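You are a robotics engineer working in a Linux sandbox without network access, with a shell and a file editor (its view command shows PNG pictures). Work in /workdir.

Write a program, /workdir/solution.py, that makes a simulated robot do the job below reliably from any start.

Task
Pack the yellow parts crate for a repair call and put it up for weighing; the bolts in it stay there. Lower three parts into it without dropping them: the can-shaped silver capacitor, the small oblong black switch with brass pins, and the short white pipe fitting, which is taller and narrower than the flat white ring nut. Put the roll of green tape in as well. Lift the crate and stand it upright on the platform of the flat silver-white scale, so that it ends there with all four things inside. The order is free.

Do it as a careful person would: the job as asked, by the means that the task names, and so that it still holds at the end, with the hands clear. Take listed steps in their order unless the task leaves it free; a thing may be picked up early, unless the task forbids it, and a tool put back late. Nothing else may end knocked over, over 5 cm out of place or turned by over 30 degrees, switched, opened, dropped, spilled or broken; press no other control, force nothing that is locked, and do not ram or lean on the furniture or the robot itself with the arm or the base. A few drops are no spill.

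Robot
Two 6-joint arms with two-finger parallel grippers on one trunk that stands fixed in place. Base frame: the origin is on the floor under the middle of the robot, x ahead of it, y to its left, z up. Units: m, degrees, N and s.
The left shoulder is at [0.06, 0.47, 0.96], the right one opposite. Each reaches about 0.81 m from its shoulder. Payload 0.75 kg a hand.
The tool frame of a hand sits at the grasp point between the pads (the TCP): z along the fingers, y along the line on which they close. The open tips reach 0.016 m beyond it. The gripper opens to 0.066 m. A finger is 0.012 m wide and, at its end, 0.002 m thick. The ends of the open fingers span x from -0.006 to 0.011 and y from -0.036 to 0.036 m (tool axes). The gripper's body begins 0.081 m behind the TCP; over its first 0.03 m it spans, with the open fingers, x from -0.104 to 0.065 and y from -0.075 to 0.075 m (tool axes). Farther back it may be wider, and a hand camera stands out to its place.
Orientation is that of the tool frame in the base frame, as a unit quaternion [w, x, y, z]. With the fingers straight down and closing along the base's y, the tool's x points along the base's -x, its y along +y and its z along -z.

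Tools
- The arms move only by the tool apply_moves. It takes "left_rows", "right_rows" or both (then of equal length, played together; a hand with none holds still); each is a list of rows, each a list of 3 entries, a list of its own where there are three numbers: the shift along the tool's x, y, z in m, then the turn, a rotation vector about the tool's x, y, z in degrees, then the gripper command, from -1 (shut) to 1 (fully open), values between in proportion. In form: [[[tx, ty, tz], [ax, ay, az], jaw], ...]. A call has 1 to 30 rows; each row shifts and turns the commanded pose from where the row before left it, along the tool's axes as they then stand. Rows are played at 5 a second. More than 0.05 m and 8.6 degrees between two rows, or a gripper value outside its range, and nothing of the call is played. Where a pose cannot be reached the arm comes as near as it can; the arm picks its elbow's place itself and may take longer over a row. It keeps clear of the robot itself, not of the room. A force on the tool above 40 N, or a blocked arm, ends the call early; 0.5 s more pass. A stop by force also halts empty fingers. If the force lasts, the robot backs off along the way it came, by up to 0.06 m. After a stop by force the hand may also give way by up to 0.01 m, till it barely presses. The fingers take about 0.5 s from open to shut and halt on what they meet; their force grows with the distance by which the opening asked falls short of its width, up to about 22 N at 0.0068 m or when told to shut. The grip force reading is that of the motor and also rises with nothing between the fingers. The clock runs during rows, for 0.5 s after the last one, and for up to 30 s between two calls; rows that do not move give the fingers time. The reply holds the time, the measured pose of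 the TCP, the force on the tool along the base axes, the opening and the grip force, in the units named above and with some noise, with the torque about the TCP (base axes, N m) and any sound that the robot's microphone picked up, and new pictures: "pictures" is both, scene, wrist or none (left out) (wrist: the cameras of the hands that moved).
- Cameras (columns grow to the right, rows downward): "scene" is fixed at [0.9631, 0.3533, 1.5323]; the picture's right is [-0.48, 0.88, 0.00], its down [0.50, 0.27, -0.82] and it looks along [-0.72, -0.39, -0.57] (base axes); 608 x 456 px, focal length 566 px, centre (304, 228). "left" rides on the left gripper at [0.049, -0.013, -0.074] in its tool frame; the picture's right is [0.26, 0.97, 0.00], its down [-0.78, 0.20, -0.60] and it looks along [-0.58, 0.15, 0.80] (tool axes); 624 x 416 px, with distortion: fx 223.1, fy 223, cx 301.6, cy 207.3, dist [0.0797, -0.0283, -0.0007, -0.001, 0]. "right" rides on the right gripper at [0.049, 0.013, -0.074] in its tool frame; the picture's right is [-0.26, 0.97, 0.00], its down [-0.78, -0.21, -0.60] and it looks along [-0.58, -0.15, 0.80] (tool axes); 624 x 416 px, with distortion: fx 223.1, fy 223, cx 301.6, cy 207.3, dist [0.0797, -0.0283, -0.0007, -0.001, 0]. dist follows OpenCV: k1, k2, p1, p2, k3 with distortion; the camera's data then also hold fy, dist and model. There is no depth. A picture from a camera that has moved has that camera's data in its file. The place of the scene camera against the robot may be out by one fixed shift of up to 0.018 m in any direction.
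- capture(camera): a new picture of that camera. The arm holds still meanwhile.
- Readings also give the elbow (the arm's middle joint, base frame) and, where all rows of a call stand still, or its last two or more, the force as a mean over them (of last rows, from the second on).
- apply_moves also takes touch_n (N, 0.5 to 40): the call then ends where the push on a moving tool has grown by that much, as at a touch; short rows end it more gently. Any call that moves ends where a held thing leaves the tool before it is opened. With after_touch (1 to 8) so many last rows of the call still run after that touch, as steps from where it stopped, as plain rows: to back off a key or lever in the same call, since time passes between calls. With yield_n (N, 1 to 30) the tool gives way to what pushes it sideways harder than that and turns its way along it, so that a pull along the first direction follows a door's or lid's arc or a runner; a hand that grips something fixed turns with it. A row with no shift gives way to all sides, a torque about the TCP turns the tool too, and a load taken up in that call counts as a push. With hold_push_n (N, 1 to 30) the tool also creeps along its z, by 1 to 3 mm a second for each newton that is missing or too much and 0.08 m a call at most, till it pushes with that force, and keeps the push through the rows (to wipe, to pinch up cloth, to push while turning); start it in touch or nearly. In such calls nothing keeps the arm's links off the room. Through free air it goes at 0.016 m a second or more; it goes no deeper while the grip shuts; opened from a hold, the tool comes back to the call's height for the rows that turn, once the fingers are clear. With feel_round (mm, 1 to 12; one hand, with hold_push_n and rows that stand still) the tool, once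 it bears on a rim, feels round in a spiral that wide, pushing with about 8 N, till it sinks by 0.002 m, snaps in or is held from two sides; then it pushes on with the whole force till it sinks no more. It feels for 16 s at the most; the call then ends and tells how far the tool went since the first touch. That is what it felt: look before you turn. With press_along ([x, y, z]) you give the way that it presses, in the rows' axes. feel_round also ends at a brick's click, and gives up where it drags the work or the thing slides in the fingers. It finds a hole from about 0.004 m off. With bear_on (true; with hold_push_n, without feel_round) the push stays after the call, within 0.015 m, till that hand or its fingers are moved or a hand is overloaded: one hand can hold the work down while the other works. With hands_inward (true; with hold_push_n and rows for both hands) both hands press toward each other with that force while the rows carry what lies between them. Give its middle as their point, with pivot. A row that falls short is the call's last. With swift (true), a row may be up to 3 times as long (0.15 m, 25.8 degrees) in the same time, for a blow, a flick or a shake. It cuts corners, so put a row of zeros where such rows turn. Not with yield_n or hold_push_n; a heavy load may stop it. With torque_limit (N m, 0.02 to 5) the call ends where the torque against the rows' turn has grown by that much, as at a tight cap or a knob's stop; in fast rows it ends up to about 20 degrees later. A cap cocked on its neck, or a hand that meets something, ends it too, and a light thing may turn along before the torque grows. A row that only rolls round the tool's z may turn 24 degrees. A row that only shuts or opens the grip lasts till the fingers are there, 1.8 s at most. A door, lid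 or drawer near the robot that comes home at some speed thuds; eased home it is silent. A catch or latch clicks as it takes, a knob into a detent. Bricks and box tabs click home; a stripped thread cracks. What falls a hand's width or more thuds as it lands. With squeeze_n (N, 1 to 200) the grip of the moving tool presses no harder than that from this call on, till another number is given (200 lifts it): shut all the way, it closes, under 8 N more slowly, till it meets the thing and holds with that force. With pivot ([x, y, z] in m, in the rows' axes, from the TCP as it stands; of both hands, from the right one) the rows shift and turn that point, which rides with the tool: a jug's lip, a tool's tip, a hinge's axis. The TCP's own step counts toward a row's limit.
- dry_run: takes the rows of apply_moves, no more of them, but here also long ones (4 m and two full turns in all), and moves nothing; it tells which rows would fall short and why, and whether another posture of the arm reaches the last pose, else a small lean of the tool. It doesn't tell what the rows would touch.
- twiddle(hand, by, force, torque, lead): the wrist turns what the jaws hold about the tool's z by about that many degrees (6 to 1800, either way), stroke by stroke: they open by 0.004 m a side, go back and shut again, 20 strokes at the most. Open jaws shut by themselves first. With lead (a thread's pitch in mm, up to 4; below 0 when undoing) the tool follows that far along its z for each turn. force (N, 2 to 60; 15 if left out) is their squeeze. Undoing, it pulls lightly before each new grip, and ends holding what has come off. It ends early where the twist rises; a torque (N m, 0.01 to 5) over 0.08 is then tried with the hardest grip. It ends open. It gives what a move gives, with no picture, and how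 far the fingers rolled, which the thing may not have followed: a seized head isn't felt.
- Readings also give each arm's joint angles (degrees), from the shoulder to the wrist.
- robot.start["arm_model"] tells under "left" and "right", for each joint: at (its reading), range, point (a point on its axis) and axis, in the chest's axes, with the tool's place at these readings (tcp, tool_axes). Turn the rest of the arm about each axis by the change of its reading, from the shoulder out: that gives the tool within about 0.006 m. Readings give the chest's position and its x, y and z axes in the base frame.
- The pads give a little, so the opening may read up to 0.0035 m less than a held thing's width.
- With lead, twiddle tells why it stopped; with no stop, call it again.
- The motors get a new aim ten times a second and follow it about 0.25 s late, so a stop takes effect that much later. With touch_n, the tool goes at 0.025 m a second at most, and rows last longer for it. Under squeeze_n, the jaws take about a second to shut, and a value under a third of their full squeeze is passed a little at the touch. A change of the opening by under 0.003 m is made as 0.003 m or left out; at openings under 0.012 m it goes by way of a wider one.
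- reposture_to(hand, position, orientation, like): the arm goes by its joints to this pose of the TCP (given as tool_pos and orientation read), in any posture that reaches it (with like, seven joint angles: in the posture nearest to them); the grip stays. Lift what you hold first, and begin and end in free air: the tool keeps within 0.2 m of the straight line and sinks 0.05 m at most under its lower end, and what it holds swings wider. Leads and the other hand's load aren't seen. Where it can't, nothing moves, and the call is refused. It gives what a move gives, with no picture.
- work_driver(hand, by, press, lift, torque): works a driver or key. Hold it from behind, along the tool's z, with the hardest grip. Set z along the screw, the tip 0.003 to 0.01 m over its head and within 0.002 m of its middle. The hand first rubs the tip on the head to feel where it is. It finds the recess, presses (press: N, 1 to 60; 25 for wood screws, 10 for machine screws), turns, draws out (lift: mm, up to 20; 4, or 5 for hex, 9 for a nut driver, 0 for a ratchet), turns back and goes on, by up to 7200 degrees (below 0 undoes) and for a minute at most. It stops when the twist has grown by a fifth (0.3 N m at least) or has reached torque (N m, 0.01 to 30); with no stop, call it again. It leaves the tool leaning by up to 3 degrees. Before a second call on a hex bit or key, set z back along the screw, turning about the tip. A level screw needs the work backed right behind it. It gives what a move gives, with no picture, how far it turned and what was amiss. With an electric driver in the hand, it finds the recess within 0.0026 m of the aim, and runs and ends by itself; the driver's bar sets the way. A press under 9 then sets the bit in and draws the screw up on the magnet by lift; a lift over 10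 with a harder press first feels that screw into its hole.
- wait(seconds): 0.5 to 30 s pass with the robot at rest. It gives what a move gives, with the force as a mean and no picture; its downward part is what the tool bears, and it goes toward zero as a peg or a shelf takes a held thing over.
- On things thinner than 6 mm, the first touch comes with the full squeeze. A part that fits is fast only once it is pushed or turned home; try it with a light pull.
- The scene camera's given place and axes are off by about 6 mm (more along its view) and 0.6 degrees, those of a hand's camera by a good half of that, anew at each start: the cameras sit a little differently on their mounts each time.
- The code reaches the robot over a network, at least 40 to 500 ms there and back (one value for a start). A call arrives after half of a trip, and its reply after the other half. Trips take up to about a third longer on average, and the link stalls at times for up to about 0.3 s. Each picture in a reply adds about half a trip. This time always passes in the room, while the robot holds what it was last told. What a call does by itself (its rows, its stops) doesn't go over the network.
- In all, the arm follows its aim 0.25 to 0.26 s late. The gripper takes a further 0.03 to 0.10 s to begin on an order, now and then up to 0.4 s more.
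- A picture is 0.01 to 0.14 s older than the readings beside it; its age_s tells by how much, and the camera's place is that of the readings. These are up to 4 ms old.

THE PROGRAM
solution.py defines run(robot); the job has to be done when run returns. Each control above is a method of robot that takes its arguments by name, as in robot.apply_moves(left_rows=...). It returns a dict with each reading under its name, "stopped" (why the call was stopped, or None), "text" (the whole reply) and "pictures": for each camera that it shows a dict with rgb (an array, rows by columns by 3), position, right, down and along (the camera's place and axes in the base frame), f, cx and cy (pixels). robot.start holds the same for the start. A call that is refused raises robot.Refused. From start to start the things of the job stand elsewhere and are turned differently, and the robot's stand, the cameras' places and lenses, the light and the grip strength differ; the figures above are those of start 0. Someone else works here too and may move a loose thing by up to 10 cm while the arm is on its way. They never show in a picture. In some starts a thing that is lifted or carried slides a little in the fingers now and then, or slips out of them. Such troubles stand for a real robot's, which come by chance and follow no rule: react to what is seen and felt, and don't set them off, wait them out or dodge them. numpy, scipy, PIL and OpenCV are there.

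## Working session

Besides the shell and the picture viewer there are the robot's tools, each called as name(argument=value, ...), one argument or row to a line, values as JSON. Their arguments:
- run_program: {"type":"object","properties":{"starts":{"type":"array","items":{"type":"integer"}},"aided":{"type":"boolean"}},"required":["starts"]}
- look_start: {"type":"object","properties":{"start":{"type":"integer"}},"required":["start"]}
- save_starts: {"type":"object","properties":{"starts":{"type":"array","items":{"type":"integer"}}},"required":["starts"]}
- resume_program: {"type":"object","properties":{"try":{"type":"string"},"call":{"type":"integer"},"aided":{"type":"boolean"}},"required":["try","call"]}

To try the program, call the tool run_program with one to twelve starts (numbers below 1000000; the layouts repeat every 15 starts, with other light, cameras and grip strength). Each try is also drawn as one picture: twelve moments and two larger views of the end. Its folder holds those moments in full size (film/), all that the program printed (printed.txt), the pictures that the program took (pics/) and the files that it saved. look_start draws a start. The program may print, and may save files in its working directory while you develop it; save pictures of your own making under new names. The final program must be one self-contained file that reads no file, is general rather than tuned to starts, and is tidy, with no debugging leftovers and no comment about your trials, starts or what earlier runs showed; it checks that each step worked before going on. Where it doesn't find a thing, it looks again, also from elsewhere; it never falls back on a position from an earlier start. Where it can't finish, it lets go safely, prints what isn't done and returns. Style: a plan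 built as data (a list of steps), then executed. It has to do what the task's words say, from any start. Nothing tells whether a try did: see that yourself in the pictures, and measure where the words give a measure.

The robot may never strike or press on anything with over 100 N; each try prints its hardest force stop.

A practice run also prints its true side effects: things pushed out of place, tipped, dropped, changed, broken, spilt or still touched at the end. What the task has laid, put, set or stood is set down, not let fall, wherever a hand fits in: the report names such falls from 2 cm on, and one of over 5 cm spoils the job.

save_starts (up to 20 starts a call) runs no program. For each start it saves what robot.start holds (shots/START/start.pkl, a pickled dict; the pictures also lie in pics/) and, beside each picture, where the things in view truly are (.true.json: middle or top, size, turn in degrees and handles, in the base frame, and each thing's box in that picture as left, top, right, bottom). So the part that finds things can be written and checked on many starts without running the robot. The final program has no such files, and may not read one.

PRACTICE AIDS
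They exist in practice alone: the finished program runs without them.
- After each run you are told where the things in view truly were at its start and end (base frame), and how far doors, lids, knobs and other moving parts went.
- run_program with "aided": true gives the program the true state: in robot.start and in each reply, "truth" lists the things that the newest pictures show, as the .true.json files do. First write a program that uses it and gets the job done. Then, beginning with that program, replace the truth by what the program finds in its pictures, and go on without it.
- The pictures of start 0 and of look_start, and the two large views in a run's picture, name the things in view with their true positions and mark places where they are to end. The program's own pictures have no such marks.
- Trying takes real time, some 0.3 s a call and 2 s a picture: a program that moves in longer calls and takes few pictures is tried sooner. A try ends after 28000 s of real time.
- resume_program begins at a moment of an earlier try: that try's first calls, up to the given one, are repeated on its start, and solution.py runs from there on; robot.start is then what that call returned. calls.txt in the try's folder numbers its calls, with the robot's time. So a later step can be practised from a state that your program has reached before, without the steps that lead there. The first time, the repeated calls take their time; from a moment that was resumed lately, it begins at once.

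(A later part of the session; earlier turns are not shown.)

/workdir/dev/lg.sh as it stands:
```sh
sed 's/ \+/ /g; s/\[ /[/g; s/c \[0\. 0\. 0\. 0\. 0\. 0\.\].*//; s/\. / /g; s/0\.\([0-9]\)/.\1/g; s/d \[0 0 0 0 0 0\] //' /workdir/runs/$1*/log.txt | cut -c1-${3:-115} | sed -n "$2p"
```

run_program(
  starts=[17,23,4,6],
)

```text
start 17: the program ran to its end; ended at 254 s after 126 calls; force stops 0; side effects: none; picture: runs/013_start17/film.png
truly, at the start (base frame, m): run capacitor middle [0.379, 0.166, 0.909], turned 30.0 degrees; parts bin middle [0.354, -0.056, 0.922], turned -13.0 degrees; pressure switch middle [0.45, 0.254, 0.873], turned 36.0 degrees; union tailpiece middle [0.421, -0.388, 0.881], turned -52.0 degrees; insulating tape middle [0.37, -0.243, 0.869], turned 28.0 degrees; kitchen scale pan top [0.55, -0.032, 0.878], turned 0.0 degrees; hex bolt middle [0.313, -0.114, 0.869], turned -30.0 degrees; hex bolt middle [0.325, -0.076, 0.869], turned -10.0 degrees; hex bolt middle [0.369, -0.133, 0.869], turned -17.0 degrees; hex bolt middle [0.371, -0.083, 0.869], turned -11.0 degrees; hex bolt middle [0.331, -0.027, 0.869], turned -23.0 degrees; hex bolt middle [0.383, -0.046, 0.869], turned -18.0 degrees; hex bolt middle [0.339, 0.012, 0.869], turned 0.0 degrees; long nut driver middle [0.548, 0.437, 0.871], turned -90.0 degrees; kitchen scale middle [0.55, -0.05, 0.869], turned 0.0 degrees
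truly, at the end (base frame, m): run capacitor middle [0.556, 0.078, 0.934], turned 134.0 degrees; parts bin middle [0.551, -0.002, 0.94], turned 0.0 degrees; pressure switch middle [0.564, 0.004, 0.9], turned -173.0 degrees; union tailpiece middle [0.549, -0.052, 0.914], turned -26.0 degrees; insulating tape middle [0.583, -0.075, 0.891], turned -13.0 degrees; long nut driver middle [0.548, 0.437, 0.871], turned -90.0 degrees
truly, parts that move: kitchen scale tare button slides from 0 (shut) to 2 (open) mm: -0 at the start, -0 to -0 on the way, -0 at the end; upper puller jaw turns from -6 (shut) to 28 (open) degrees: 19.3 at the start, 19.3 to 19.3 on the way, 19.3 at the end; front puller jaw turns from -6 (shut) to 28 (open) degrees: -1.2 at the start, -1.2 to -1.2 on the way, -1.2 at the end
in place? [196.4  58.2  18.    0.    0.   12.9]
in place? [0.7 0.6 0.  0.  0.  0.2]
The packed crate stands on the scale.

start 23: the program ran to its end; ended at 236 s after 120 calls; force stops 0; side effects: none; picture: runs/013_start23/film.png
truly, at the start (base frame, m): run capacitor middle [0.307, 0.121, 0.909], turned 92.0 degrees; parts bin middle [0.37, -0.05, 0.922], turned 0.0 degrees; pressure switch middle [0.431, 0.191, 0.873], turned -60.0 degrees; union tailpiece middle [0.499, -0.305, 0.881], turned -10.0 degrees; insulating tape middle [0.362, -0.353, 0.869], turned 136.0 degrees; kitchen scale pan top [0.55, -0.032, 0.878], turned 0.0 degrees; hex bolt middle [0.343, -0.116, 0.869], turned -18.0 degrees; hex bolt middle [0.401, -0.122, 0.869], turned -4.0 degrees; hex bolt middle [0.346, -0.076, 0.869], turned 2.0 degrees; hex bolt middle [0.392, -0.073, 0.869], turned 2.0 degrees; hex bolt middle [0.341, -0.027, 0.869], turned -10.0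 degrees; hex bolt middle [0.397, -0.034, 0.869], turned -5.0 degrees; hex bolt middle [0.34, 0.013, 0.869], turned 13.0 degrees; hex bolt middle [0.395, 0.015, 0.869], turned 24.0 degrees; long nut driver middle [0.548, 0.437, 0.871], turned -90.0 degrees; kitchen scale middle [0.55, -0.05, 0.869], turned 0.0 degrees
truly, at the end (base frame, m): run capacitor middle [0.585, 0.036, 0.931], turned 147.0 degrees; parts bin middle [0.548, -0.001, 0.94], turned 0.0 degrees; pressure switch middle [0.57, -0.009, 0.895], turned -2.0 degrees; union tailpiece middle [0.547, -0.049, 0.914], turned -10.0 degrees; insulating tape middle [0.578, -0.075, 0.891], turned 150.0 degrees; kitchen scale pan top [0.55, -0.032, 0.878], turned 0.0 degrees; housing screw middle [0.515, -0.69, 0.864], turned -10.0 degrees
truly, parts that move: kitchen scale tare button slides from 0 (shut) to 2 (open) mm: -0 at the start, -0 to -0 on the way, -0 at the end
in place? [179.4  52.5  18.    0.    0.    0.3]
in place? [1.6 0.3 0.  0.  0.  0.4]
The packed crate stands on the scale.

start 4: the program ran to its end; ended at 285 s after 121 calls; force stops 0; side effects: none; picture: runs/013_start4/film.png
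truly, at the start (base frame, m): run capacitor middle [0.278, 0.246, 0.909], turned 154.0 degrees; parts bin middle [0.32, -0.05, 0.922], turned 0.0 degrees; pressure switch middle [0.426, 0.161, 0.873], turned -151.0 degrees; union tailpiece middle [0.395, -0.343, 0.881], turned -66.0 degrees; insulating tape middle [0.292, -0.289, 0.869], turned -70.0 degrees; kitchen scale pan top [0.5, -0.032, 0.878], turned 0.0 degrees; hex bolt middle [0.293, -0.116, 0.869], turned -18.0 degrees; hex bolt middle [0.351, -0.122, 0.869], turned -4.0 degrees; hex bolt middle [0.296, -0.076, 0.869], turned 2.0 degrees; hex bolt middle [0.342, -0.073, 0.869], turned 2.0 degrees; long nut driver middle [0.498, 0.437, 0.871], turned -90.0 degrees; hex bolt middle [0.291, -0.027, 0.869], turned -10.0 degrees; hex bolt middle [0.347, -0.034, 0.869], turned -5.0 degrees; hex bolt middle [0.29, 0.013, 0.869], turned 13.0 degrees; hex bolt middle [0.345, 0.015, 0.869], turned 24.0 degrees; kitchen scale middle [0.5, -0.05, 0.869], turned 0.0 degrees
truly, at the end (base frame, m): run capacitor middle [0.489, 0.041, 0.931], turned 62.0 degrees; parts bin middle [0.5, -0.001, 0.94], turned 1.0 degrees; pressure switch middle [0.512, 0.006, 0.9], turned -176.0 degrees; union tailpiece middle [0.495, -0.05, 0.915], turned -73.0 degrees; insulating tape middle [0.527, -0.074, 0.895], turned -69.0 degrees; long nut driver middle [0.498, 0.437, 0.871], turned -90.0 degrees; pump seal plate middle [0.628, -0.295, 0.894], turned -105.0 degrees; rubber mallet middle [0.6, 0.72, 0.889], turned -86.0 degrees; steel parts dish middle [0.4, 0.79, 0.881], turned -90.0 degrees; kitchen scale tare button middle [0.554, -0.136, 0.879], slid to -0.0 (shut 0.0, open 0.002)
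truly, parts that move: kitchen scale tare button slides from 0 (shut) to 2 (open) mm: -0 at the start, -0 to -0 on the way, -0 at the end; shaft seal box lid turns from 0 (shut) to 150 (open) degrees: -0 at the start, -0 to -0 on the way, -0 at the end; upper puller jaw turns from -6 (shut) to 28 (open) degrees: 19.3 at the start, 19.3 to 19.3 on the way, 19.3 at the end; front puller jaw turns from -6 (shut) to 28 (open) degrees: -1.2 at the start, -1.2 to -1.2 on the way, -1.2 at the end
in place? [181.7  48.6  18.    0.    0.    0.3]
in place? [1.3 2.5 0.  0.  0.  0.8]
The packed crate stands on the scale.

start 6: the program ran to its end; ended at 274 s after 118 calls; force stops 0; side effects: none; picture: runs/013_start6/film.png
truly, at the start (base frame, m): run capacitor middle [0.255, 0.208, 0.909], turned 31.0 degrees; parts bin middle [0.311, -0.046, 0.922], turned -172.0 degrees; pressure switch middle [0.373, 0.236, 0.873], turned 35.0 degrees; union tailpiece middle [0.454, -0.276, 0.881], turned -166.0 degrees; insulating tape middle [0.31, -0.271, 0.869], turned 75.0 degrees; kitchen scale pan top [0.5, -0.032, 0.878], turned 0.0 degrees; hex bolt middle [0.296, -0.114, 0.869], turned -148.0 degrees; hex bolt middle [0.269, 0.021, 0.869], turned -175.0 degrees; hex bolt middle [0.35, -0.104, 0.869], turned -159.0 degrees; hex bolt middle [0.328, 0.023, 0.869], turned 171.0 degrees; hex bolt middle [0.287, -0.066, 0.869], turned -176.0 degrees; hex bolt middle [0.343, -0.064, 0.869], turned 179.0 degrees; hex bolt middle [0.286, -0.027, 0.869], turned -170.0 degrees; hex bolt middle [0.331, -0.017, 0.869], turned -169.0 degrees; kitchen scale middle [0.5, -0.05, 0.869], turned 0.0 degrees; kitchen scale tare button middle [0.555, -0.136,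 0.879], slid to -0.0 (shut 0.0, open 0.002)
truly, at the end (base frame, m): run capacitor middle [0.501, 0.063, 0.934], turned 25.0 degrees; parts bin middle [0.503, -0.003, 0.94], turned 179.0 degrees; pressure switch middle [0.518, 0.025, 0.904], turned 173.0 degrees; union tailpiece middle [0.475, -0.071, 0.913], turned -168.0 degrees; insulating tape middle [0.529, -0.038, 0.899], turned 72.0 degrees; kitchen scale pan top [0.5, -0.032, 0.878], turned 0.0 degrees; long nut driver middle [0.498, 0.437, 0.871], turned -90.0 degrees; pump seal plate middle [0.628, -0.295, 0.894], turned -105.0 degrees; hex bolt middle [0.472, 0.069, 0.887], turned 176.0 degrees; kitchen scale tare button middle [0.555, -0.136, 0.879], slid to -0.0 (shut 0.0, open 0.002); housing screw middle [0.465, -0.76, 0.864], turned 8.0 degrees
truly, parts that move: kitchen scale tare button slides from 0 (shut) to 2 (open) mm: -0 at the start, -0 to -0 on the way, -0 at the end; upper puller jaw turns from -6 (shut) to 28 (open) degrees: 19.3 at the start, 19.3 to 19.3 on the way, 19.3 at the end; front puller jaw turns from -6 (shut) to 28 (open) degrees: -1.2 at the start, -1.2 to -1.2 on the way, -1.2 at the end; puller spindle slides from -60 (shut) to 2 (open) mm: 0 at the start, 0 to 0 on the way, 0 at the end
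in place? [192.4  39.3  18.    0.    0.    8.4]
in place? [1.  0.2 0.  0.  0.  0.5]
The packed crate stands on the scale.
```

View /workdir/runs/013_start17/film.png

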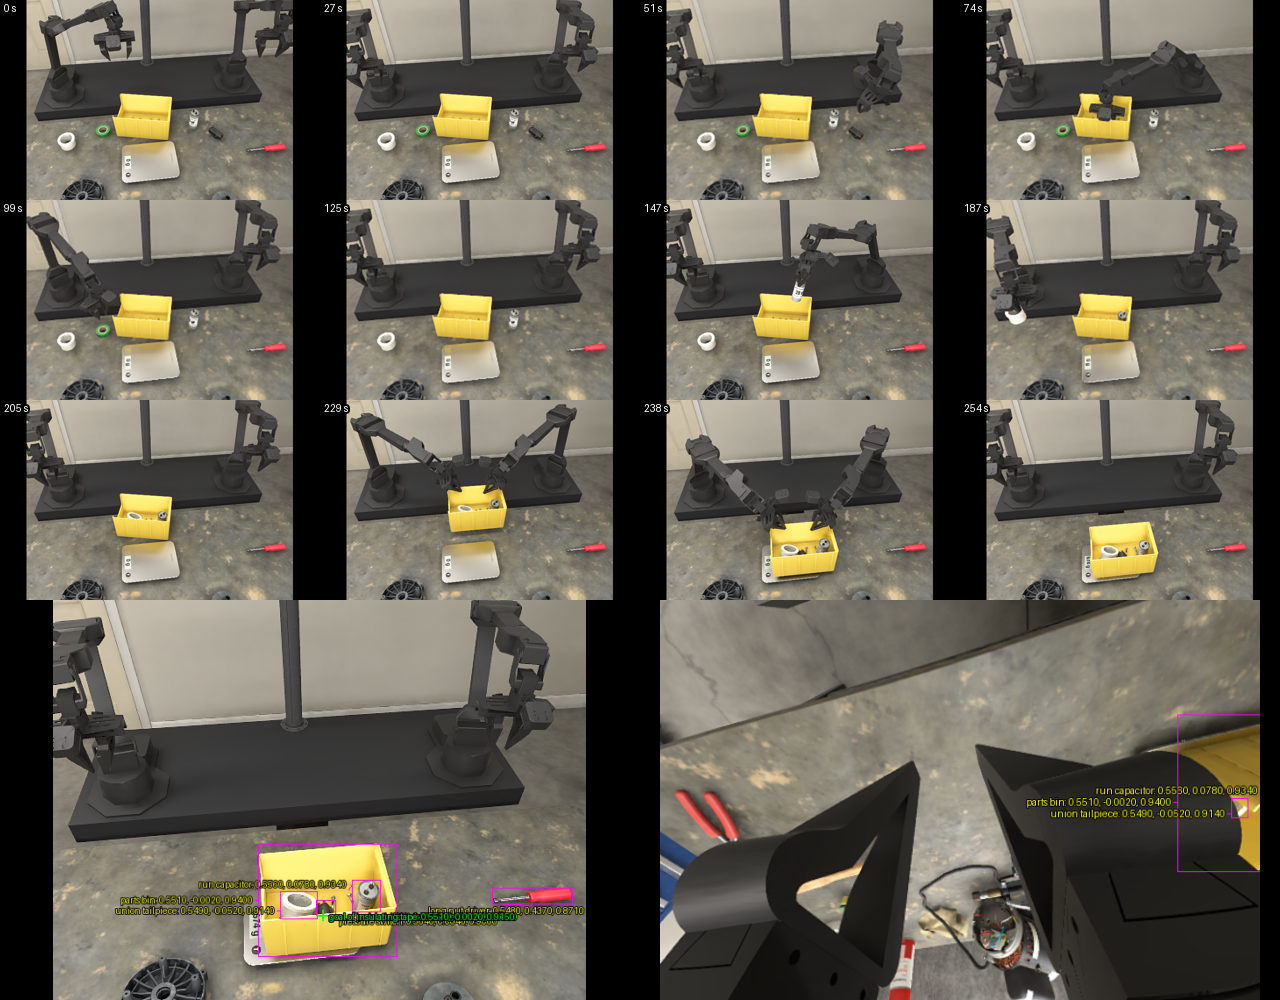

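run_program(
  starts=[10,11,13,14,22,24,27,20],
)

```text
start 10: the program ran to its end; ended at 249 s after 121 calls; force stops 0; side effects: none; picture: runs/014_start10/film.png
truly, at the start (base frame, m): run capacitor middle [0.338, 0.171, 0.909], turned 85.0 degrees; parts bin middle [0.373, -0.055, 0.922], turned -178.0 degrees; pressure switch middle [0.584, 0.145, 0.873], turned -37.0 degrees; union tailpiece middle [0.436, -0.258, 0.881], turned -141.0 degrees; insulating tape middle [0.32, -0.263, 0.869], turned -166.0 degrees; kitchen scale pan top [0.55, -0.032, 0.878], turned 0.0 degrees; hex bolt middle [0.35, -0.121, 0.869], turned -154.0 degrees; hex bolt middle [0.347, -0.072, 0.869], turned 177.0 degrees; hex bolt middle [0.35, -0.033, 0.869], turned -176.0 degrees; hex bolt middle [0.405, -0.117, 0.869], turned -166.0 degrees; hex bolt middle [0.402, -0.077, 0.869], turned 172.0 degrees; hex bolt middle [0.339, 0.016, 0.869], turned 178.0 degrees; hex bolt middle [0.396, -0.028, 0.869], turned -176.0 degrees; hex bolt middle [0.398, 0.011, 0.869], turned 164.0 degrees; long nut driver middle [0.548, 0.437, 0.871], turned -90.0 degrees; kitchen scale middle [0.55, -0.05, 0.869], turned 0.0 degrees
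truly, at the end (base frame, m): run capacitor middle [0.561, 0.087, 0.934], turned 132.0 degrees; parts bin middle [0.549, 0.0, 0.94], turned 179.0 degrees; pressure switch middle [0.574, 0.037, 0.9], turned 5.0 degrees; union tailpiece middle [0.52, -0.068, 0.903], turned -43.0 degrees; insulating tape middle [0.574, -0.036, 0.899], turned 166.0 degrees; long nut driver middle [0.548, 0.437, 0.871], turned -90.0 degrees
truly, parts that move: kitchen scale tare button slides from 0 (shut) to 2 (open) mm: -0 at the start, -0 to -0 on the way, -0 at the end; shaft seal box lid turns from 0 (shut) to 150 (open) degrees: -0 at the start, -0 to -0 on the way, -0 at the end; repair kit box lid turns from 0 (shut) to 150 (open) degrees: -0 at the start, -0 to -0 on the way, -0 at the end; bearing box lid turns from 0 (shut) to 150 (open) degrees: -0 at the start, -0 to -0 on the way, -0 at the end; front puller jaw turns from -6 (shut) to 28 (open) degrees: -1.2 at the start, -1.2 to -1.2 on the way, -1.2 at the end; upper puller jaw turns from -6 (shut) to 28 (open) degrees: 19.3 at the start, 19.3 to 19.3 on the way, 19.3 at the end
in place? [172.   61.5  18.    0.    0.    1.4]
in place? [1.6 0.4 0.  0.  0.  1.3]
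The packed crate stands on the scale.

start 11: the program ran to its end; ended at 253 s after 121 calls; force stops 0; side effects: none; picture: runs/014_start11/film.png
truly, at the start (base frame, m): run capacitor middle [0.367, 0.295, 0.909], turned 30.0 degrees; parts bin middle [0.354, -0.03, 0.922], turned -180.0 degrees; pressure switch middle [0.521, 0.244, 0.873], turned -104.0 degrees; union tailpiece middle [0.478, -0.228, 0.881], turned -58.0 degrees; insulating tape middle [0.358, -0.322, 0.869], turned -21.0 degrees; kitchen scale pan top [0.55, 0.018, 0.878], turned 0.0 degrees; hex bolt middle [0.329, -0.095, 0.869], turned -156.0 degrees; hex bolt middle [0.322, 0.042, 0.869], turned 176.0 degrees; hex bolt middle [0.327, -0.046, 0.869], turned 175.0 degrees; hex bolt middle [0.384, -0.093, 0.869], turned -167.0 degrees; hex bolt middle [0.332, -0.008, 0.869], turned -178.0 degrees; hex bolt middle [0.381, 0.035, 0.869], turned 162.0 degrees; hex bolt middle [0.383, -0.053, 0.869], turned 170.0 degrees; hex bolt middle [0.378, -0.004, 0.869], turned -177.0 degrees; kitchen scale middle [0.55, 0.0, 0.869], turned 0.0 degrees
truly, at the end (base frame, m): run capacitor middle [0.561, 0.093, 0.934], turned 35.0 degrees; parts bin middle [0.551, 0.046, 0.94], turned 180.0 degrees; pressure switch middle [0.561, 0.057, 0.9], turned -174.0 degrees; union tailpiece middle [0.543, -0.028, 0.917], turned -61.0 degrees; insulating tape middle [0.58, 0.008, 0.899], turned -22.0 degrees; long nut driver middle [0.548, 0.487, 0.871], turned -90.0 degrees; hex bolt middle [0.52, 0.118, 0.887], turned 177.0 degrees
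truly, parts that move: kitchen scale tare button slides from 0 (shut) to 2 (open) mm: -0 at the start, -0 to -0 on the way, -0 at the end; shaft seal box lid turns from 0 (shut) to 150 (open) degrees: -0 at the start, -0 to -0 on the way, -0 at the end; repair kit box lid turns from 0 (shut) to 150 (open) degrees: -0 at the start, -0 to -0 on the way, -0 at the end; bearing box lid turns from 0 (shut) to 150 (open) degrees: -0 at the start, -0 to -0 on the way, -0 at the end; upper puller jaw turns from -6 (shut) to 28 (open) degrees: 19.3 at the start, 19.3 to 19.3 on the way, 19.3 at the end; front puller jaw turns from -6 (shut) to 28 (open) degrees: -1.2 at the start, -1.2 to -1.2 on the way, -1.2 at the end; puller spindle slides from -60 (shut) to 2 (open) mm: 0 at the start, 0 to 0 on the way, 0 at the end
in place? [198.6  73.3  18.    0.    0.    0.4]
in place? [0.2 1.2 0.  0.  0.  0.4]
The packed crate stands on the scale.

start 13: the program ran to its end; ended at 239 s after 122 calls; force stops 0; side effects: none; picture: runs/014_start13/film.png
truly, at the start (base frame, m): run capacitor middle [0.478, 0.193, 0.909], turned 39.0 degrees; parts bin middle [0.364, -0.001, 0.922], turned 0.0 degrees; pressure switch middle [0.406, 0.31, 0.873], turned 151.0 degrees; union tailpiece middle [0.505, -0.163, 0.881], turned -179.0 degrees; insulating tape middle [0.348, -0.175, 0.869], turned 120.0 degrees; kitchen scale pan top [0.55, 0.018, 0.878], turned 0.0 degrees; hex bolt middle [0.337, -0.067, 0.869], turned -18.0 degrees; hex bolt middle [0.34, -0.027, 0.869], turned 3.0 degrees; hex bolt middle [0.396, -0.073, 0.869], turned -4.0 degrees; hex bolt middle [0.334, 0.062, 0.869], turned 13.0 degrees; hex bolt middle [0.386, -0.023, 0.869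], turned 2.0 degrees; hex bolt middle [0.335, 0.022, 0.869], turned -10.0 degrees; hex bolt middle [0.389, 0.064, 0.869], turned 24.0 degrees; hex bolt middle [0.39, 0.015, 0.869], turned -5.0 degrees; kitchen scale middle [0.55, 0.0, 0.869], turned 0.0 degrees; kitchen scale tare button middle [0.605, -0.086, 0.879], slid to -0.0 (shut 0.0, open 0.002)
truly, at the end (base frame, m): run capacitor middle [0.56, 0.057, 0.916], turned 24.0 degrees; parts bin middle [0.55, 0.046, 0.94], turned 0.0 degrees; pressure switch middle [0.58, 0.097, 0.895], turned 158.0 degrees; union tailpiece middle [0.569, -0.019, 0.915], turned 134.0 degrees; insulating tape middle [0.589, 0.019, 0.895], turned 10.0 degrees; hex bolt middle [0.522, 0.109, 0.887], turned 13.0 degrees
truly, parts that move: kitchen scale tare button slides from 0 (shut) to 2 (open) mm: -0 at the start, -0 to -0 on the way, -0 at the end; shaft seal box lid turns from 0 (shut) to 150 (open) degrees: -0 at the start, -0 to -0 on the way, -0 at the end
in place? [187.9  53.5  18.    0.    0.    0.3]
in place? [0.3 2.3 0.  0.  0.  0.1]
The packed crate stands on the scale.

start 14: the program ran to its end; ended at 266 s after 137 calls; force stops 0; side effects: none; picture: runs/014_start14/film.png
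truly, at the start (base frame, m): run capacitor middle [0.312, 0.302, 0.909], turned 123.0 degrees; parts bin middle [0.351, -0.021, 0.922], turned 166.0 degrees; pressure switch middle [0.41, 0.183, 0.873], turned 33.0 degrees; union tailpiece middle [0.456, -0.317, 0.881], turned 46.0 degrees; insulating tape middle [0.344, -0.24, 0.869], turned 154.0 degrees; kitchen scale pan top [0.55, 0.018, 0.878], turned 0.0 degrees; hex bolt middle [0.312, -0.078, 0.869], turned -170.0 degrees; hex bolt middle [0.337, 0.056, 0.869], turned 163.0 degrees; hex bolt middle [0.335, 0.006, 0.869], turned 168.0 degrees; hex bolt middle [0.365, -0.089, 0.869], turned 179.0 degrees; hex bolt middle [0.321, -0.031, 0.869], turned 162.0 degrees; hex bolt middle [0.393, 0.036, 0.869], turned 149.0 degrees; hex bolt middle [0.373, -0.05, 0.869], turned 157.0 degrees; hex bolt middle [0.38, -0.001, 0.869], turned 169.0 degrees; kitchen scale middle [0.55, 0.0, 0.869], turned 0.0 degrees
truly, at the end (base frame, m): run capacitor middle [0.562, 0.1, 0.935], turned 145.0 degrees; parts bin middle [0.553, 0.048, 0.94], turned 180.0 degrees; pressure switch middle [0.575, 0.056, 0.899], turned 4.0 degrees; union tailpiece middle [0.529, 0.01, 0.914], turned 103.0 degrees; insulating tape middle [0.587, 0.006, 0.9], turned 157.0 degrees; kitchen scale pan top [0.55, 0.018, 0.878], turned 0.0 degrees; hex bolt middle [0.523, 0.12, 0.887], turned 176.0 degrees
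truly, parts that move: kitchen scale tare button slides from 0 (shut) to 2 (open) mm: -0 at the start, -0 to -0 on the way, -0 at the end; upper puller jaw turns from -6 (shut) to 28 (open) degrees: 19.3 at the start, 19.3 to 19.3 on the way, 19.3 at the end; front puller jaw turns from -6 (shut) to 28 (open) degrees: -1.2 at the start, -1.2 to -1.2 on the way, -1.2 at the end
TROUBLE put the fitting into the crate: the fitting is not where it was
in place? [197.4  78.2  18.    0.    0.   13.5]
in place? [3.8 0.9 0.  0.  0.  0.6]
The packed crate stands on the scale.

start 22: the program ran to its end; ended at 365 s after 157 calls; force stops 0; side effects: none; picture: runs/014_start22/film.png
truly, at the start (base frame, m): run capacitor middle [0.405, 0.273, 0.909], turned -108.0 degrees; parts bin middle [0.365, -0.061, 0.922], turned 0.0 degrees; pressure switch middle [0.516, 0.262, 0.873], turned 179.0 degrees; union tailpiece middle [0.514, -0.258, 0.881], turned 101.0 degrees; insulating tape middle [0.331, -0.365, 0.869], turned -13.0 degrees; kitchen scale pan top [0.55, -0.032, 0.878], turned 0.0 degrees; hex bolt middle [0.338, -0.126, 0.869], turned -18.0 degrees; hex bolt middle [0.341, -0.087, 0.869], turned 2.0 degrees; hex bolt middle [0.336, -0.038, 0.869], turned -10.0 degrees; hex bolt middle [0.387, -0.084, 0.869], turned 1.0 degrees; hex bolt middle [0.396, -0.133, 0.869], turned -4.0 degrees; hex bolt middle [0.335, 0.002, 0.869], turned 12.0 degrees; hex bolt middle [0.392, -0.045, 0.869], turned -5.0 degrees; hex bolt middle [0.39, 0.004, 0.869], turned 24.0 degrees; long nut driver middle [0.548, 0.437, 0.871], turned -90.0 degrees; kitchen scale middle [0.55, -0.05, 0.869], turned 0.0 degrees
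truly, at the end (base frame, m): run capacitor middle [0.52, 0.002, 0.905], turned 157.0 degrees; parts bin middle [0.555, -0.003, 0.94], turned 0.0 degrees; pressure switch middle [0.571, -0.012, 0.898], turned -162.0 degrees; union tailpiece middle [0.541, -0.084, 0.915], turned 73.0 degrees; insulating tape middle [0.59, -0.081, 0.891], turned -19.0 degrees; long nut driver middle [0.548, 0.437, 0.871], turned -90.0 degrees
truly, parts that move: kitchen scale tare button slides from 0 (shut) to 2 (open) mm: -0 at the start, -0 to -0 on the way, -0 at the end; shaft seal box lid turns from 0 (shut) to 150 (open) degrees: -0 at the start, -0 to -0 on the way, -0 at the end; repair kit box lid turns from 0 (shut) to 150 (open) degrees: -0 at the start, -0 to -0 on the way, -0 at the end; upper puller jaw turns from -6 (shut) to 28 (open) degrees: 19.3 at the start, 19.3 to 19.3 on the way, 19.3 at the end; front puller jaw turns from -6 (shut) to 28 (open) degrees: -1.2 at the start, -1.2 to -1.2 on the way, -1.2 at the end; puller spindle slides from -60 (shut) to 2 (open) mm: 0 at the start, 0 to 0 on the way, 0 at the end
in place? [186.3  60.2  18.    0.    0.    0.6]
TROUBLE stand the crate on the scale: the crate is not where it was
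in place? [186.3  60.2  18.    0.    0.    0.6]
TROUBLE stand the crate on the scale: the crate is not where it was
in place? [186.3  60.2  18.    0.    0.    0.6]
in place? [2.9 0.9 0.  0.  0.  0.1]
The packed crate stands on the scale.

start 24: the program ran to its end; ended at 291 s after 147 calls; force stops 0; side effects: none; picture: runs/014_start24/film.png
truly, at the start (base frame, m): run capacitor middle [0.457, 0.288, 0.909], turned -81.0 degrees; parts bin middle [0.355, -0.02, 0.922], turned -168.0 degrees; pressure switch middle [0.543, 0.196, 0.873], turned -5.0 degrees; union tailpiece middle [0.468, -0.264, 0.881], turned 164.0 degrees; insulating tape middle [0.359, -0.247, 0.869], turned -141.0 degrees; kitchen scale pan top [0.55, 0.018, 0.878], turned 0.0 degrees; hex bolt middle [0.344, -0.089, 0.869], turned -144.0 degrees; hex bolt middle [0.332, -0.042, 0.869], turned -173.0 degrees; hex bolt middle [0.309, 0.044, 0.869], turned -172.0 degrees; hex bolt middle [0.329, -0.003, 0.869], turned -166.0 degrees; hex bolt middle [0.368, 0.05, 0.869], turned 174.0 degrees; hex bolt middle [0.397, -0.075, 0.869], turned -155.0 degrees; hex bolt middle [0.388, -0.037, 0.869], turned -178.0 degrees; hex bolt middle [0.373, 0.01, 0.869], turned -166.0 degrees; kitchen scale middle [0.55, 0.0, 0.869], turned 0.0 degrees; kitchen scale tare button middle [0.605, -0.086, 0.879], slid to -0.0 (shut 0.0, open 0.002)
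truly, at the end (base frame, m): run capacitor middle [0.565, 0.134, 0.935], turned -149.0 degrees; parts bin middle [0.551, 0.048, 0.94], turned 180.0 degrees; pressure switch middle [0.573, 0.07, 0.899], turned 7.0 degrees; union tailpiece middle [0.568, -0.016, 0.915], turned 156.0 degrees; insulating tape middle [0.579, 0.022, 0.891], turned -163.0 degrees; long nut driver middle [0.548, 0.487, 0.871], turned -90.0 degrees; hex bolt middle [0.52, 0.12, 0.887], turned 176.0 degrees
truly, parts that move: kitchen scale tare button slides from 0 (shut) to 2 (open) mm: -0 at the start, -0 to -0 on the way, -0 at the end; shaft seal box lid turns from 0 (shut) to 150 (open) degrees: -0 at the start, -0 to -0 on the way, -0 at the end; repair kit box lid turns from 0 (shut) to 150 (open) degrees: -0 at the start, -0 to -0 on the way, -0 at the end; bearing box lid turns from 0 (shut) to 150 (open) degrees: -0 at the start, -0 to -0 on the way, -0 at the end; upper puller jaw turns from -6 (shut) to 28 (open) degrees: 19.3 at the start, 19.3 to 19.3 on the way, 19.3 at the end
TROUBLE put the capacitor into the crate: the capacitor is not where it was
TROUBLE put the capacitor into the crate: the capacitor is not where it was
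in place? [194.1  63.8  18.    0.    0.   12. ]
in place? [1.9 3.4 0.  0.  0.  0.4]
The packed crate stands on the scale.

start 27: the program ran to its end; ended at 291 s after 137 calls; force stops 0; side effects: none; picture: runs/014_start27/film.png
truly, at the start (base frame, m): run capacitor middle [0.35, 0.165, 0.909], turned 157.0 degrees; parts bin middle [0.37, -0.05, 0.922], turned 0.0 degrees; pressure switch middle [0.561, 0.139, 0.873], turned -89.0 degrees; union tailpiece middle [0.483, -0.393, 0.881], turned 65.0 degrees; insulating tape middle [0.334, -0.263, 0.869], turned -32.0 degrees; kitchen scale pan top [0.55, -0.032, 0.878], turned 0.0 degrees; hex bolt middle [0.343, -0.115, 0.869], turned -18.0 degrees; hex bolt middle [0.346, -0.076, 0.869], turned 2.0 degrees; hex bolt middle [0.341, -0.027, 0.869], turned -10.0 degrees; hex bolt middle [0.402, -0.122, 0.869], turned -4.0 degrees; hex bolt middle [0.392, -0.072, 0.869], turned 2.0 degrees; hex bolt middle [0.34, 0.013, 0.869], turned 13.0 degrees; hex bolt middle [0.395, 0.015, 0.869], turned 24.0 degrees; long nut driver middle [0.548, 0.437, 0.871], turned -90.0 degrees; kitchen scale middle [0.55, -0.05, 0.869], turned 0.0 degrees
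truly, at the end (base frame, m): run capacitor middle [0.599, 0.026, 0.934], turned 171.0 degrees; parts bin middle [0.552, -0.001, 0.94], turned 2.0 degrees; pressure switch middle [0.549, 0.041, 0.897], turned 91.0 degrees; union tailpiece middle [0.545, -0.049, 0.914], turned 61.0 degrees; insulating tape middle [0.586, -0.067, 0.891], turned -97.0 degrees; kitchen scale pan top [0.55, -0.032, 0.878], turned 0.0 degrees; long nut driver middle [0.548, 0.437, 0.871], turned -90.0 degrees
truly, parts that move: kitchen scale tare button slides from 0 (shut) to 2 (open) mm: -0 at the start, -0 to -0 on the way, -0 at the end; shaft seal box lid turns from 0 (shut) to 150 (open) degrees: -0 at the start, -0 to -0 on the way, -0 at the end; repair kit box lid turns from 0 (shut) to 150 (open) degrees: -0 at the start, -0 to -0 on the way, -0 at the end; bearing box lid turns from 0 (shut) to 150 (open) degrees: -0 at the start, -0 to -0 on the way, -0 at the end; upper puller jaw turns from -6 (shut) to 28 (open) degrees: 19.3 at the start, 19.3 to 19.3 on the way, 19.3 at the end; puller spindle slides from -60 (shut) to 2 (open) mm: 0 at the start, 0 to 0 on the way, 0 at the end; front puller jaw turns from -6 (shut) to 28 (open) degrees: -1.2 at the start, -1.2 to -1.2 on the way, -1.2 at the end; puller screw turns from -14400 (shut) to 480 (open) degrees: -0 at the start, -0 to -0 on the way, -0 at the end
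TROUBLE put the switch into the crate: the switch is not where it was
in place? [179.4  55.7  18.    0.    0.    0.6]
in place? [0.9 1.4 0.  0.  0.  1.8]
The packed crate stands on the scale.

start 20: the program ran to its end; ended at 271 s after 137 calls; force stops 0; side effects: none; picture: runs/014_start20/film.png
truly, at the start (base frame, m): run capacitor middle [0.402, 0.085, 0.909], turned 65.0 degrees; parts bin middle [0.37, -0.1, 0.922], turned 0.0 degrees; pressure switch middle [0.534, 0.169, 0.873], turned 12.0 degrees; union tailpiece middle [0.427, -0.294, 0.881], turned -42.0 degrees; insulating tape middle [0.311, -0.398, 0.869], turned 48.0 degrees; kitchen scale pan top [0.55, -0.082, 0.878], turned 0.0 degrees; hex bolt middle [0.343, -0.166, 0.869], turned -18.0 degrees; hex bolt middle [0.346, -0.126, 0.869], turned 2.0 degrees; hex bolt middle [0.401, -0.172, 0.869], turned -4.0 degrees; hex bolt middle [0.392, -0.123, 0.869], turned 2.0 degrees; hex bolt middle [0.341, -0.077, 0.869], turned -10.0 degrees; hex bolt middle [0.397, -0.084, 0.869], turned -5.0 degrees; hex bolt middle [0.34, -0.037, 0.869], turned 13.0 degrees; hex bolt middle [0.395, -0.035, 0.869], turned 24.0 degrees; long nut driver middle [0.548, 0.387, 0.871], turned -90.0 degrees; kitchen scale middle [0.55, -0.1, 0.869], turned 0.0 degrees
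truly, at the end (base frame, m): run capacitor middle [0.522, -0.043, 0.905], turned -48.0 degrees; parts bin middle [0.553, -0.049, 0.94], turned 1.0 degrees; pressure switch middle [0.582, -0.064, 0.898], turned 0.0 degrees; union tailpiece middle [0.52, -0.104, 0.917], turned 0.0 degrees; insulating tape middle [0.578, -0.129, 0.895], turned 10.0 degrees; long nut driver middle [0.548, 0.387, 0.871], turned -90.0 degrees; pump seal plate middle [0.678, -0.345, 0.894], turned -105.0 degrees; kitchen scale tare button middle [0.605, -0.186, 0.879], slid to -0.0 (shut 0.0, open 0.002)
truly, parts that move: kitchen scale tare button slides from 0 (shut) to 2 (open) mm: -0 at the start, -0 to -0 on the way, -0 at the end; shaft seal box lid turns from 0 (shut) to 150 (open) degrees: -0 at the start, -0 to -0 on the way, -0 at the end
TROUBLE put the switch into the crate: the switch is not where it was
in place? [183.   49.6  18.    0.    0.    0.1]
in place? [1.3 1.7 0.  0.  0.  0.7]
The packed crate stands on the scale.
```

```bash
cd /workdir; sh dev/lg.sh 014_start22 '/put the capacitor/,$' 125; echo; sh dev/lg.sh 014_start24 '/put the capacitor/,/put the fitting/' 125;  for s in 13 20; do sh dev/lg.sh 014_start$s '/put the capacitor/,/put the fitting/' 100; done
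```

```text
STEP put the capacitor into the crate
 27 capacitor none
 28 capacitor .57/1.00/1 [.404 .273 .86 ] 75 d [-1 9 0 0 0 6] c [.1 .1 -7.5 -.6 -.2 -0 ] e [-.4 3.8 8.2 1.8 1.6 -1 ]
grasp capacitor left 22.2
 29 aim .50/1.00/1 [.402 .274 .86 ] 75 d [-2 1 0 0 0 -1] c [0 -.1 .9 1.2 1.5 0 ] e [-.3 3.9 .7 1.2 1.4 -1 ]
gap capacitor .0376 [.7 1 -1.5]
put 21.8 [3 65 13.]
 30 watch .93/.96/1 [.367 -.069 .86 ] 0 
 31 held .42/.78/1 [.375 -.026 1.032] -8 d [0 0 2 0 0 0] 
 32 crate .96/.20/1 [.367 -.069 .86 ] 0 c [7.1 -1.9 .4 -.8 -2 -.3] e [-.3 3.8 1.7 2.3 2.9 -1 ]
down [1.1 -.6 -1 ]
 33 crate .81/.51/1 [.367 -.069 .86 ] 0 c [-5.5 -6.6 1.6 .7 -.5 .8] e [6.8 1.9 2 1.6 .9 -1.3]
 34 inside .76/.83/1 [.332 -.051 .876] 79 d [-39 -46 4 13 -20 88] c [-.1 -.1 -.1 -.1 .1 -0 ] e [1.3 -4.8 3.6 2.3 .4 -.5]
noted capacitor 1 21 [-.035 .019 .016]
STEP put the fitting into the crate
 35 fitting none
 36 fitting 1.00/1.00/1 [.513 -.263 .878] -11 d [-6 1 18 0 0 -13] c [-0 0 .8 .1 .1 0 ] e [-3.9 -2.2 9.8 -3 -1.4 0 ]
grasp fitting right 15.1
 37 aim .95/.90/1 [.507 -.259 .878] -11 d [-5 4 0 0 0 0] c [0 0 1.4 .7 .7 .1] e [-4 -2.2 1.6 -2.9 -1.3 .1]
gap fitting .0097 [.1 -1.5 -1.3]
put 15.1 [4 -70 36.]
 38 watch .98/.95/1 [.366 -.07 .86 ] 0 
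 39 held .93/.47/1 [.372 -.136 1.031] 0 d [2 -3 -9 -2 -2 0] 
 40 crate .89/.26/1 [.366 -.07 .86 ] 0 c [-5 -.4 4.7 -.1 .2 1 ] e [-3.9 -2.1 12 -2.3 -.6 .1]
put 15.1 [4 -69 36.]
 41 watch .97/.94/1 [.366 -.069 .86 ] 0 
 42 held .75/.49/1 [.372 -.133 1.025] -45 d [-1 -3 -2 -1 0 0] 
 43 crate .48/.30/1 [.366 -.069 .86 ] 0 c [3.6 2.5 .6 .5 -.6 -.2] e [-8.9 -2.5 16.7 -2.4 -.4 1.1]
down [-1.4 1 3.3]
 44 crate .45/.36/1 [.366 -.069 .86 ] 0 c [-2.6 -2.4 -4.7 -1 0 -.9] e [-5.3 -0 17.2 -1.9 -1 .9]
 45 inside .59/1.00/1 [.356 -.149 .861] 86 d [-15 -6 -34 -2 7 131] c [-.5 .8 2.9 .2 .1 0 ] e [-7.9 -2.5 12.5 -2.9 -1 0 ]
 46 crate .98/.26/1 [.366 -.069 .86 ] 0 c [2.1 -1.5 -4 -.4 -.8 -.5] e [1.3 -4.8 3.6 2.3 .4 -.5]
 47 inside .57/.91/1 [.36 -.15 .865] 90 d [-11 -8 -30 7 -2 136] c [.2 .6 1.9 -.2 -.1 0 ] e [3.4 -6.3 -.4 1.9 -.4 -1 ]
noted fitting 2 5 [-.011 -.079 .001]
STEP stand the crate on the scale
 48 watch .94/1.00/1 [.366 -.069 .86 ] 0 
 49 watch .94/1.00/1 [.366 -.069 .86 ] 0 
 50 scale .92/1.00/1 [.553 -.057 .86 ] 1 
in place? [186.3 6.2 18 0 0 .6]
pinch left .1 [-.0728 .0579 .1102] 35
pinch right .0 [-.0728 -.0579 .1102] 35
 51 watch .97/1.00/1 [.366 -.07 .86 ] 0 
 52 crate .75/.41/1 [.366 -.07 .86 ] 0 c [-1.6 -1.2 -1.7 -.1 -.3 -.2] e [3.4 -6.3 -.4 1.9 -.4 -1 ]
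 53 crate .93/.49/1 [.366 -.07 .86 ] 0 c [8 3.3 -16.2 1.1 -.8 1.8] e [-7.9 -2.5 12.5 -2.9 -1 0 ]
TROUBLE stand the crate on the scale: the crate is not where it was
 54 watch .93/1.00/1 [.366 -.069 .86 ] 0 
 55 watch .94/1.00/1 [.366 -.069 .86 ] 0 
 56 watch .94/1.00/1 [.366 -.069 .86 ] 0 
 57 scale .92/1.00/1 [.553 -.057 .86 ] 1 
in place? [186.3 6.2 18 0 0 .6]
pinch left .1 [-.0728 .0579 .1102] 35
pinch right .0 [-.0728 -.0579 .1102] 35
 58 watch .96/1.00/1 [.366 -.07 .86 ] 0 
 59 crate .77/.41/1 [.366 -.07 .86 ] 0 c [-.5 -.8 -.5 .2 -.2 .1] e [1.8 -7.5 -2 1.8 -.7 -1.1]
 60 crate .97/.49/1 [.366 -.07 .86 ] 0 c [8 3.1 -16.1 1 -.7 1.8] e [-7.9 -2.5 12.5 -2.9 -1 0 ]
TROUBLE stand the crate on the scale: the crate is not where it was
 61 watch .94/1.00/1 [.366 -.069 .86 ] 0 
 62 watch .94/1.00/1 [.366 -.069 .86 ] 0 
 63 watch .94/1.00/1 [.366 -.069 .86 ] 0 
 64 scale .93/1.00/1 [.553 -.057 .86 ] 1 
in place? [186.3 6.2 18 0 0 .6]
pinch left .1 [-.0728 .0579 .1102] 35
pinch right .0 [-.0728 -.0579 .1102] 35
 65 watch .97/1.00/1 [.366 -.07 .86 ] 0 
 66 crate .76/.40/1 [.366 -.07 .86 ] 0 c [1.8 -.6 -0 0 .2 -0 ] e [1.3 -8.3 -2.5 2 -1 -1.1]
 67 crate .91/.49/1 [.366 -.07 .86 ] 0 c [5.3 3.7 -15.5 .8 -.9 1.1] e [-7.9 -2.5 12.5 -2.9 -1 0 ]
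 68 watch .97/.85/1 [.366 -.07 .86 ] 0 
gaps [.0032, .003]
hands [array([0 , .5, -4.4, 0 , .5, .7]), array([0 , 1.5, -3.6, -.3, .7, -.4])] [.003, .0029]
hands [array([-.8, -.3, .3, .4, .2, .1]), array([-1.8, -.4, .6, -.1, .3, -0 ])] [.0029, .0029]
 69 watch .94/.86/1 [.358 -.011 .903] 1 d [-5 0 -2 0 5 1] 
 70 scale .82/1.00/1 [.553 -.057 .86 ] 0 
crate off [-6.8 -.3 -2.5 -.1 5.3 .8]
hands [array([-.5, .4, .6, 0 , .3, -.4]), array([-.9, -.2, -.1, -.1, -0 , .2])] [.003, .0029]
 71 watch .95/.86/1 [.363 -.01 .903] 1 d [-1 1 -2 0 0 0] 
 72 scale .81/1.00/1 [.553 -.057 .86 ] 1 
crate off [-2.3 .7 -2 -0 .6 .2]
hands [array([3.4, .6, -.1, -.1, .1, .5]), array([3.3, -.5, .6, .2, .2, -.3])] [.003, .0029]
 73 watch .93/.86/1 [.553 -.007 .903] 0 d [-3 2 -2 1 2 -1] 
crate off [-0 2.2 -2.3 1 1.9 -.5]
hands [array([-.3, -1 , -4.1, .5, .7, -.2]), array([-.5, -1 , -4.3, -.5, .9, -0 ])] [.003, .0029]
 74 watch .92/.86/1 [.549 -.009 .883] 0 d [-1 1 -1 0 0 0] 
crate off [-3.5 -.3 -7.2 0 .5 -.1]
hands [array([-.3, .6, -.6, -.2, -.4, -.3]), array([.2, .5, -.6, -0 , -.6, .1])] [.0032, .0029]
 75 watch .91/.86/1 [.553 -.007 .889] 1 d [0 1 -1 0 0 1] 
crate off [.3 1.6 -.6 -.1 -.4 .5]
hands [array([.2, -0 , 6.2, -.2, -.4, .2]), array([-.4, -.5, 5.3, .2, -.3, -.3])] [.003, .0029]
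 76 watch .91/.86/1 [.554 -.009 .878] 0 d [0 -2 -2 1 3 -1] 
 77 watch .83/1.00/1 [.552 -.009 .876] 0 d [-2 1 -3 0 0 0] 
 78 watch .76/1.00/1 [.556 -.01 .878] 0 d [3 -1 0 0 0 0] 
in place? [2.9 .9 0 0 0 .1]
The packed crate stands on the scale.

STEP put the capacitor into the crate
 28 capacitor .82/1.00/1 [.456 .289 .86 ] 99 d [-3 5 0 0 0 0] c [.1 -.1 -5.7 .3 1.1 0 ] e [2.1 2.8 .4 .5 .5 -.1]
grasp capacitor left 6.7
 29 aim .36/1.00/1 [.458 .289 .86 ] 99 d [2 1 0 0 0 0] c [-1 -.3 11.1 .2 2.5 0 ] e [2.2 2.7 -5.3 .8 1.6 -.1]
TROUBLE put the capacitor into the crate: the capacitor is not where it was
 30 watch .98/1.00/1 [.354 -.022 .86 ] -168 
 31 capacitor .76/1.00/1 [.456 .29 .86 ] 100 d [0 1 0 0 0 1] c [0 -0 -.2 .5 .3 0 ] e [2.2 2.7 -5.3 .8 1.6 -.1]
grasp capacitor left 6.7
 32 aim .36/1.00/1 [.458 .289 .86 ] 100 d [2 0 0 0 0 -1] c [-1 .1 11.7 -.2 2.3 .1] e [2.3 2.7 -5.5 1.3 2 -.1]
TROUBLE put the capacitor into the crate: the capacitor is not where it was
 33 watch .98/1.00/1 [.354 -.022 .86 ] -168 
 34 capacitor .75/1.00/1 [.455 .29 .86 ] 100 d [-1 1 0 0 0 -1] c [0 -0 .6 .4 .4 0 ] e [2.3 2.7 -5.5 1.3 2 -.1]
grasp capacitor left 6.7
 35 aim .45/1.00/1 [.452 .288 .86 ] 96 d [-4 -2 0 0 0 -3] c [-.2 -0 3.7 -0 0 -0 ] e [2.3 2.7 -5 1.7 2.4 -0 ]
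gap capacitor .0377 [1.9 -.2 -1.7]
put 11.6 [-11 -86 5.]
 36 watch .99/1.00/1 [.354 -.022 .86 ] -168 
 37 held .57/.84/1 [.354 .055 1.029] 46 d [2 -2 -1 1 0 -1] 
 38 crate .99/.26/1 [.354 -.022 .86 ] -168 c [-.9 -4.3 4.7 .4 -1.4 -.2] e [2.1 2.7 -1.2 1.7 2.4 -.1]
down [-.5 -5.9 8.3]
 39 crate .95/.31/1 [.354 -.022 .86 ] -168 c [-1.6 .9 3.1 -1.2 .2 .3] e [1.2 -1.6 3.4 2.1 1 -.3]
 40 inside .55/1.00/1 [.34 .07 .869] 55 d [-9 12 -4 0 0 8] c [0 -.1 1.1 -0 -0 -.1] e [-.3 -.6 6.5 .9 1.2 0 ]
 41 crate .86/.34/1 [.354 -.022 .86 ] -168 c [.6 .8 -.5 -.1 .7 .2] e [-1.6 1.1 -3.1 -1.7 -3.6 -1.4]
 42 inside .69/1.00/1 [.349 .054 .874] 45 d [0 -3 2 -10 -7 -2] c [-1.2 1.7 -1.1 .3 .3 .1] e [-.9 1.9 -3.5 -1.7 -2.9 -1.2]
noted capacitor 0 12 [-.01 -.076 .014]
STEP put the fitting into the crate
STEP put the capacitor into the crate
 28 capacitor .78/1.00/1 [.473 .187 .86 ] 39 d [-2 -2 0 0 0 0] c [.1 .1 -6.8 -1.1 .1 -0 ] e [-3.4 -3
grasp capacitor left 15.5
 29 aim .71/1.00/1 [.472 .187 .86 ] 39 c [.1 0 1 -.3 .3 0 ] e [-3.4 -3.6 -4.8 -.8 1.5 -1.7]
gap capacitor .0378 [.4 .7 .8]
put 15.5 [-36 -2 5.]
 30 watch .98/.96/1 [.358 -.006 .86 ] 1 
 31 held .86/.77/1 [.337 -.036 1.041] 35 d [0 -1 2 -1 -1 -1] 
 32 crate .89/.48/1 [.358 -.006 .86 ] 1 c [.4 4.2 6.9 .6 -1.1 -.3] e [-3.3 -3.5 -3.8 -1.1 1.9 -1.7]
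down [.3 -4.1 12.3]
 33 crate .64/.77/1 [.358 -.006 .86 ] 1 c [-1.3 -1.6 -1.7 -.2 0 -.2] e [-2.9 .7 3.1 -.5 .7 -2 ]
 34 inside .76/1.00/1 [.33 -.001 .869] 41 d [8 12 -8 -1 -7 0] c [-.6 .6 .5 .2 .1 -0 ] e [-4.2 -1 1.4
noted capacitor 0 8 [-.029 .005 .009]
STEP put the fitting into the crate
STEP put the capacitor into the crate
 33 capacitor .74/1.00/1 [.396 .082 .86 ] 64 d [-1 -3 0 0 0 2] c [.1 -0 -1.7 .3 -.3 -0 ] e [-2.3 -3.
grasp capacitor left 8.3
 34 aim .81/1.00/1 [.394 .085 .86 ] 67 d [-1 3 0 0 0 2] c [-0 0 2 -.2 .9 -0 ] e [-2.2 -3.5 -8.9 3.5 
gap capacitor .0384 [-.7 -.8 -.8]
put 6.7 [0 43 4.]
 35 watch .98/.96/1 [.367 -.101 .86 ] 1 
 36 held .47/.80/1 [.371 -.078 1.034] 23 d [-1 -4 0 -1 -2 -2] 
 37 crate .99/.20/1 [.367 -.101 .86 ] 1 c [-2.1 -1.1 2.5 .3 -.8 .1] e [-2.2 -3.5 -6.9 3.3 -1.1 1.2]
down [3.8 -2.7 1.6]
 38 crate .96/.44/1 [.367 -.101 .86 ] 1 c [3.7 2.5 -2.5 -.6 .1 -.2] e [-4.3 -4.6 -4.5 3.6 -1.9 1.4]
 39 inside .80/.90/1 [.346 -.084 .879] 65 d [-23 -20 3 13 -13 47] c [.2 .4 -.2 -.1 .1 -0 ] e [-.6 -2
noted capacitor 1 18 [-.021 .017 .019]
STEP put the fitting into the crate
```

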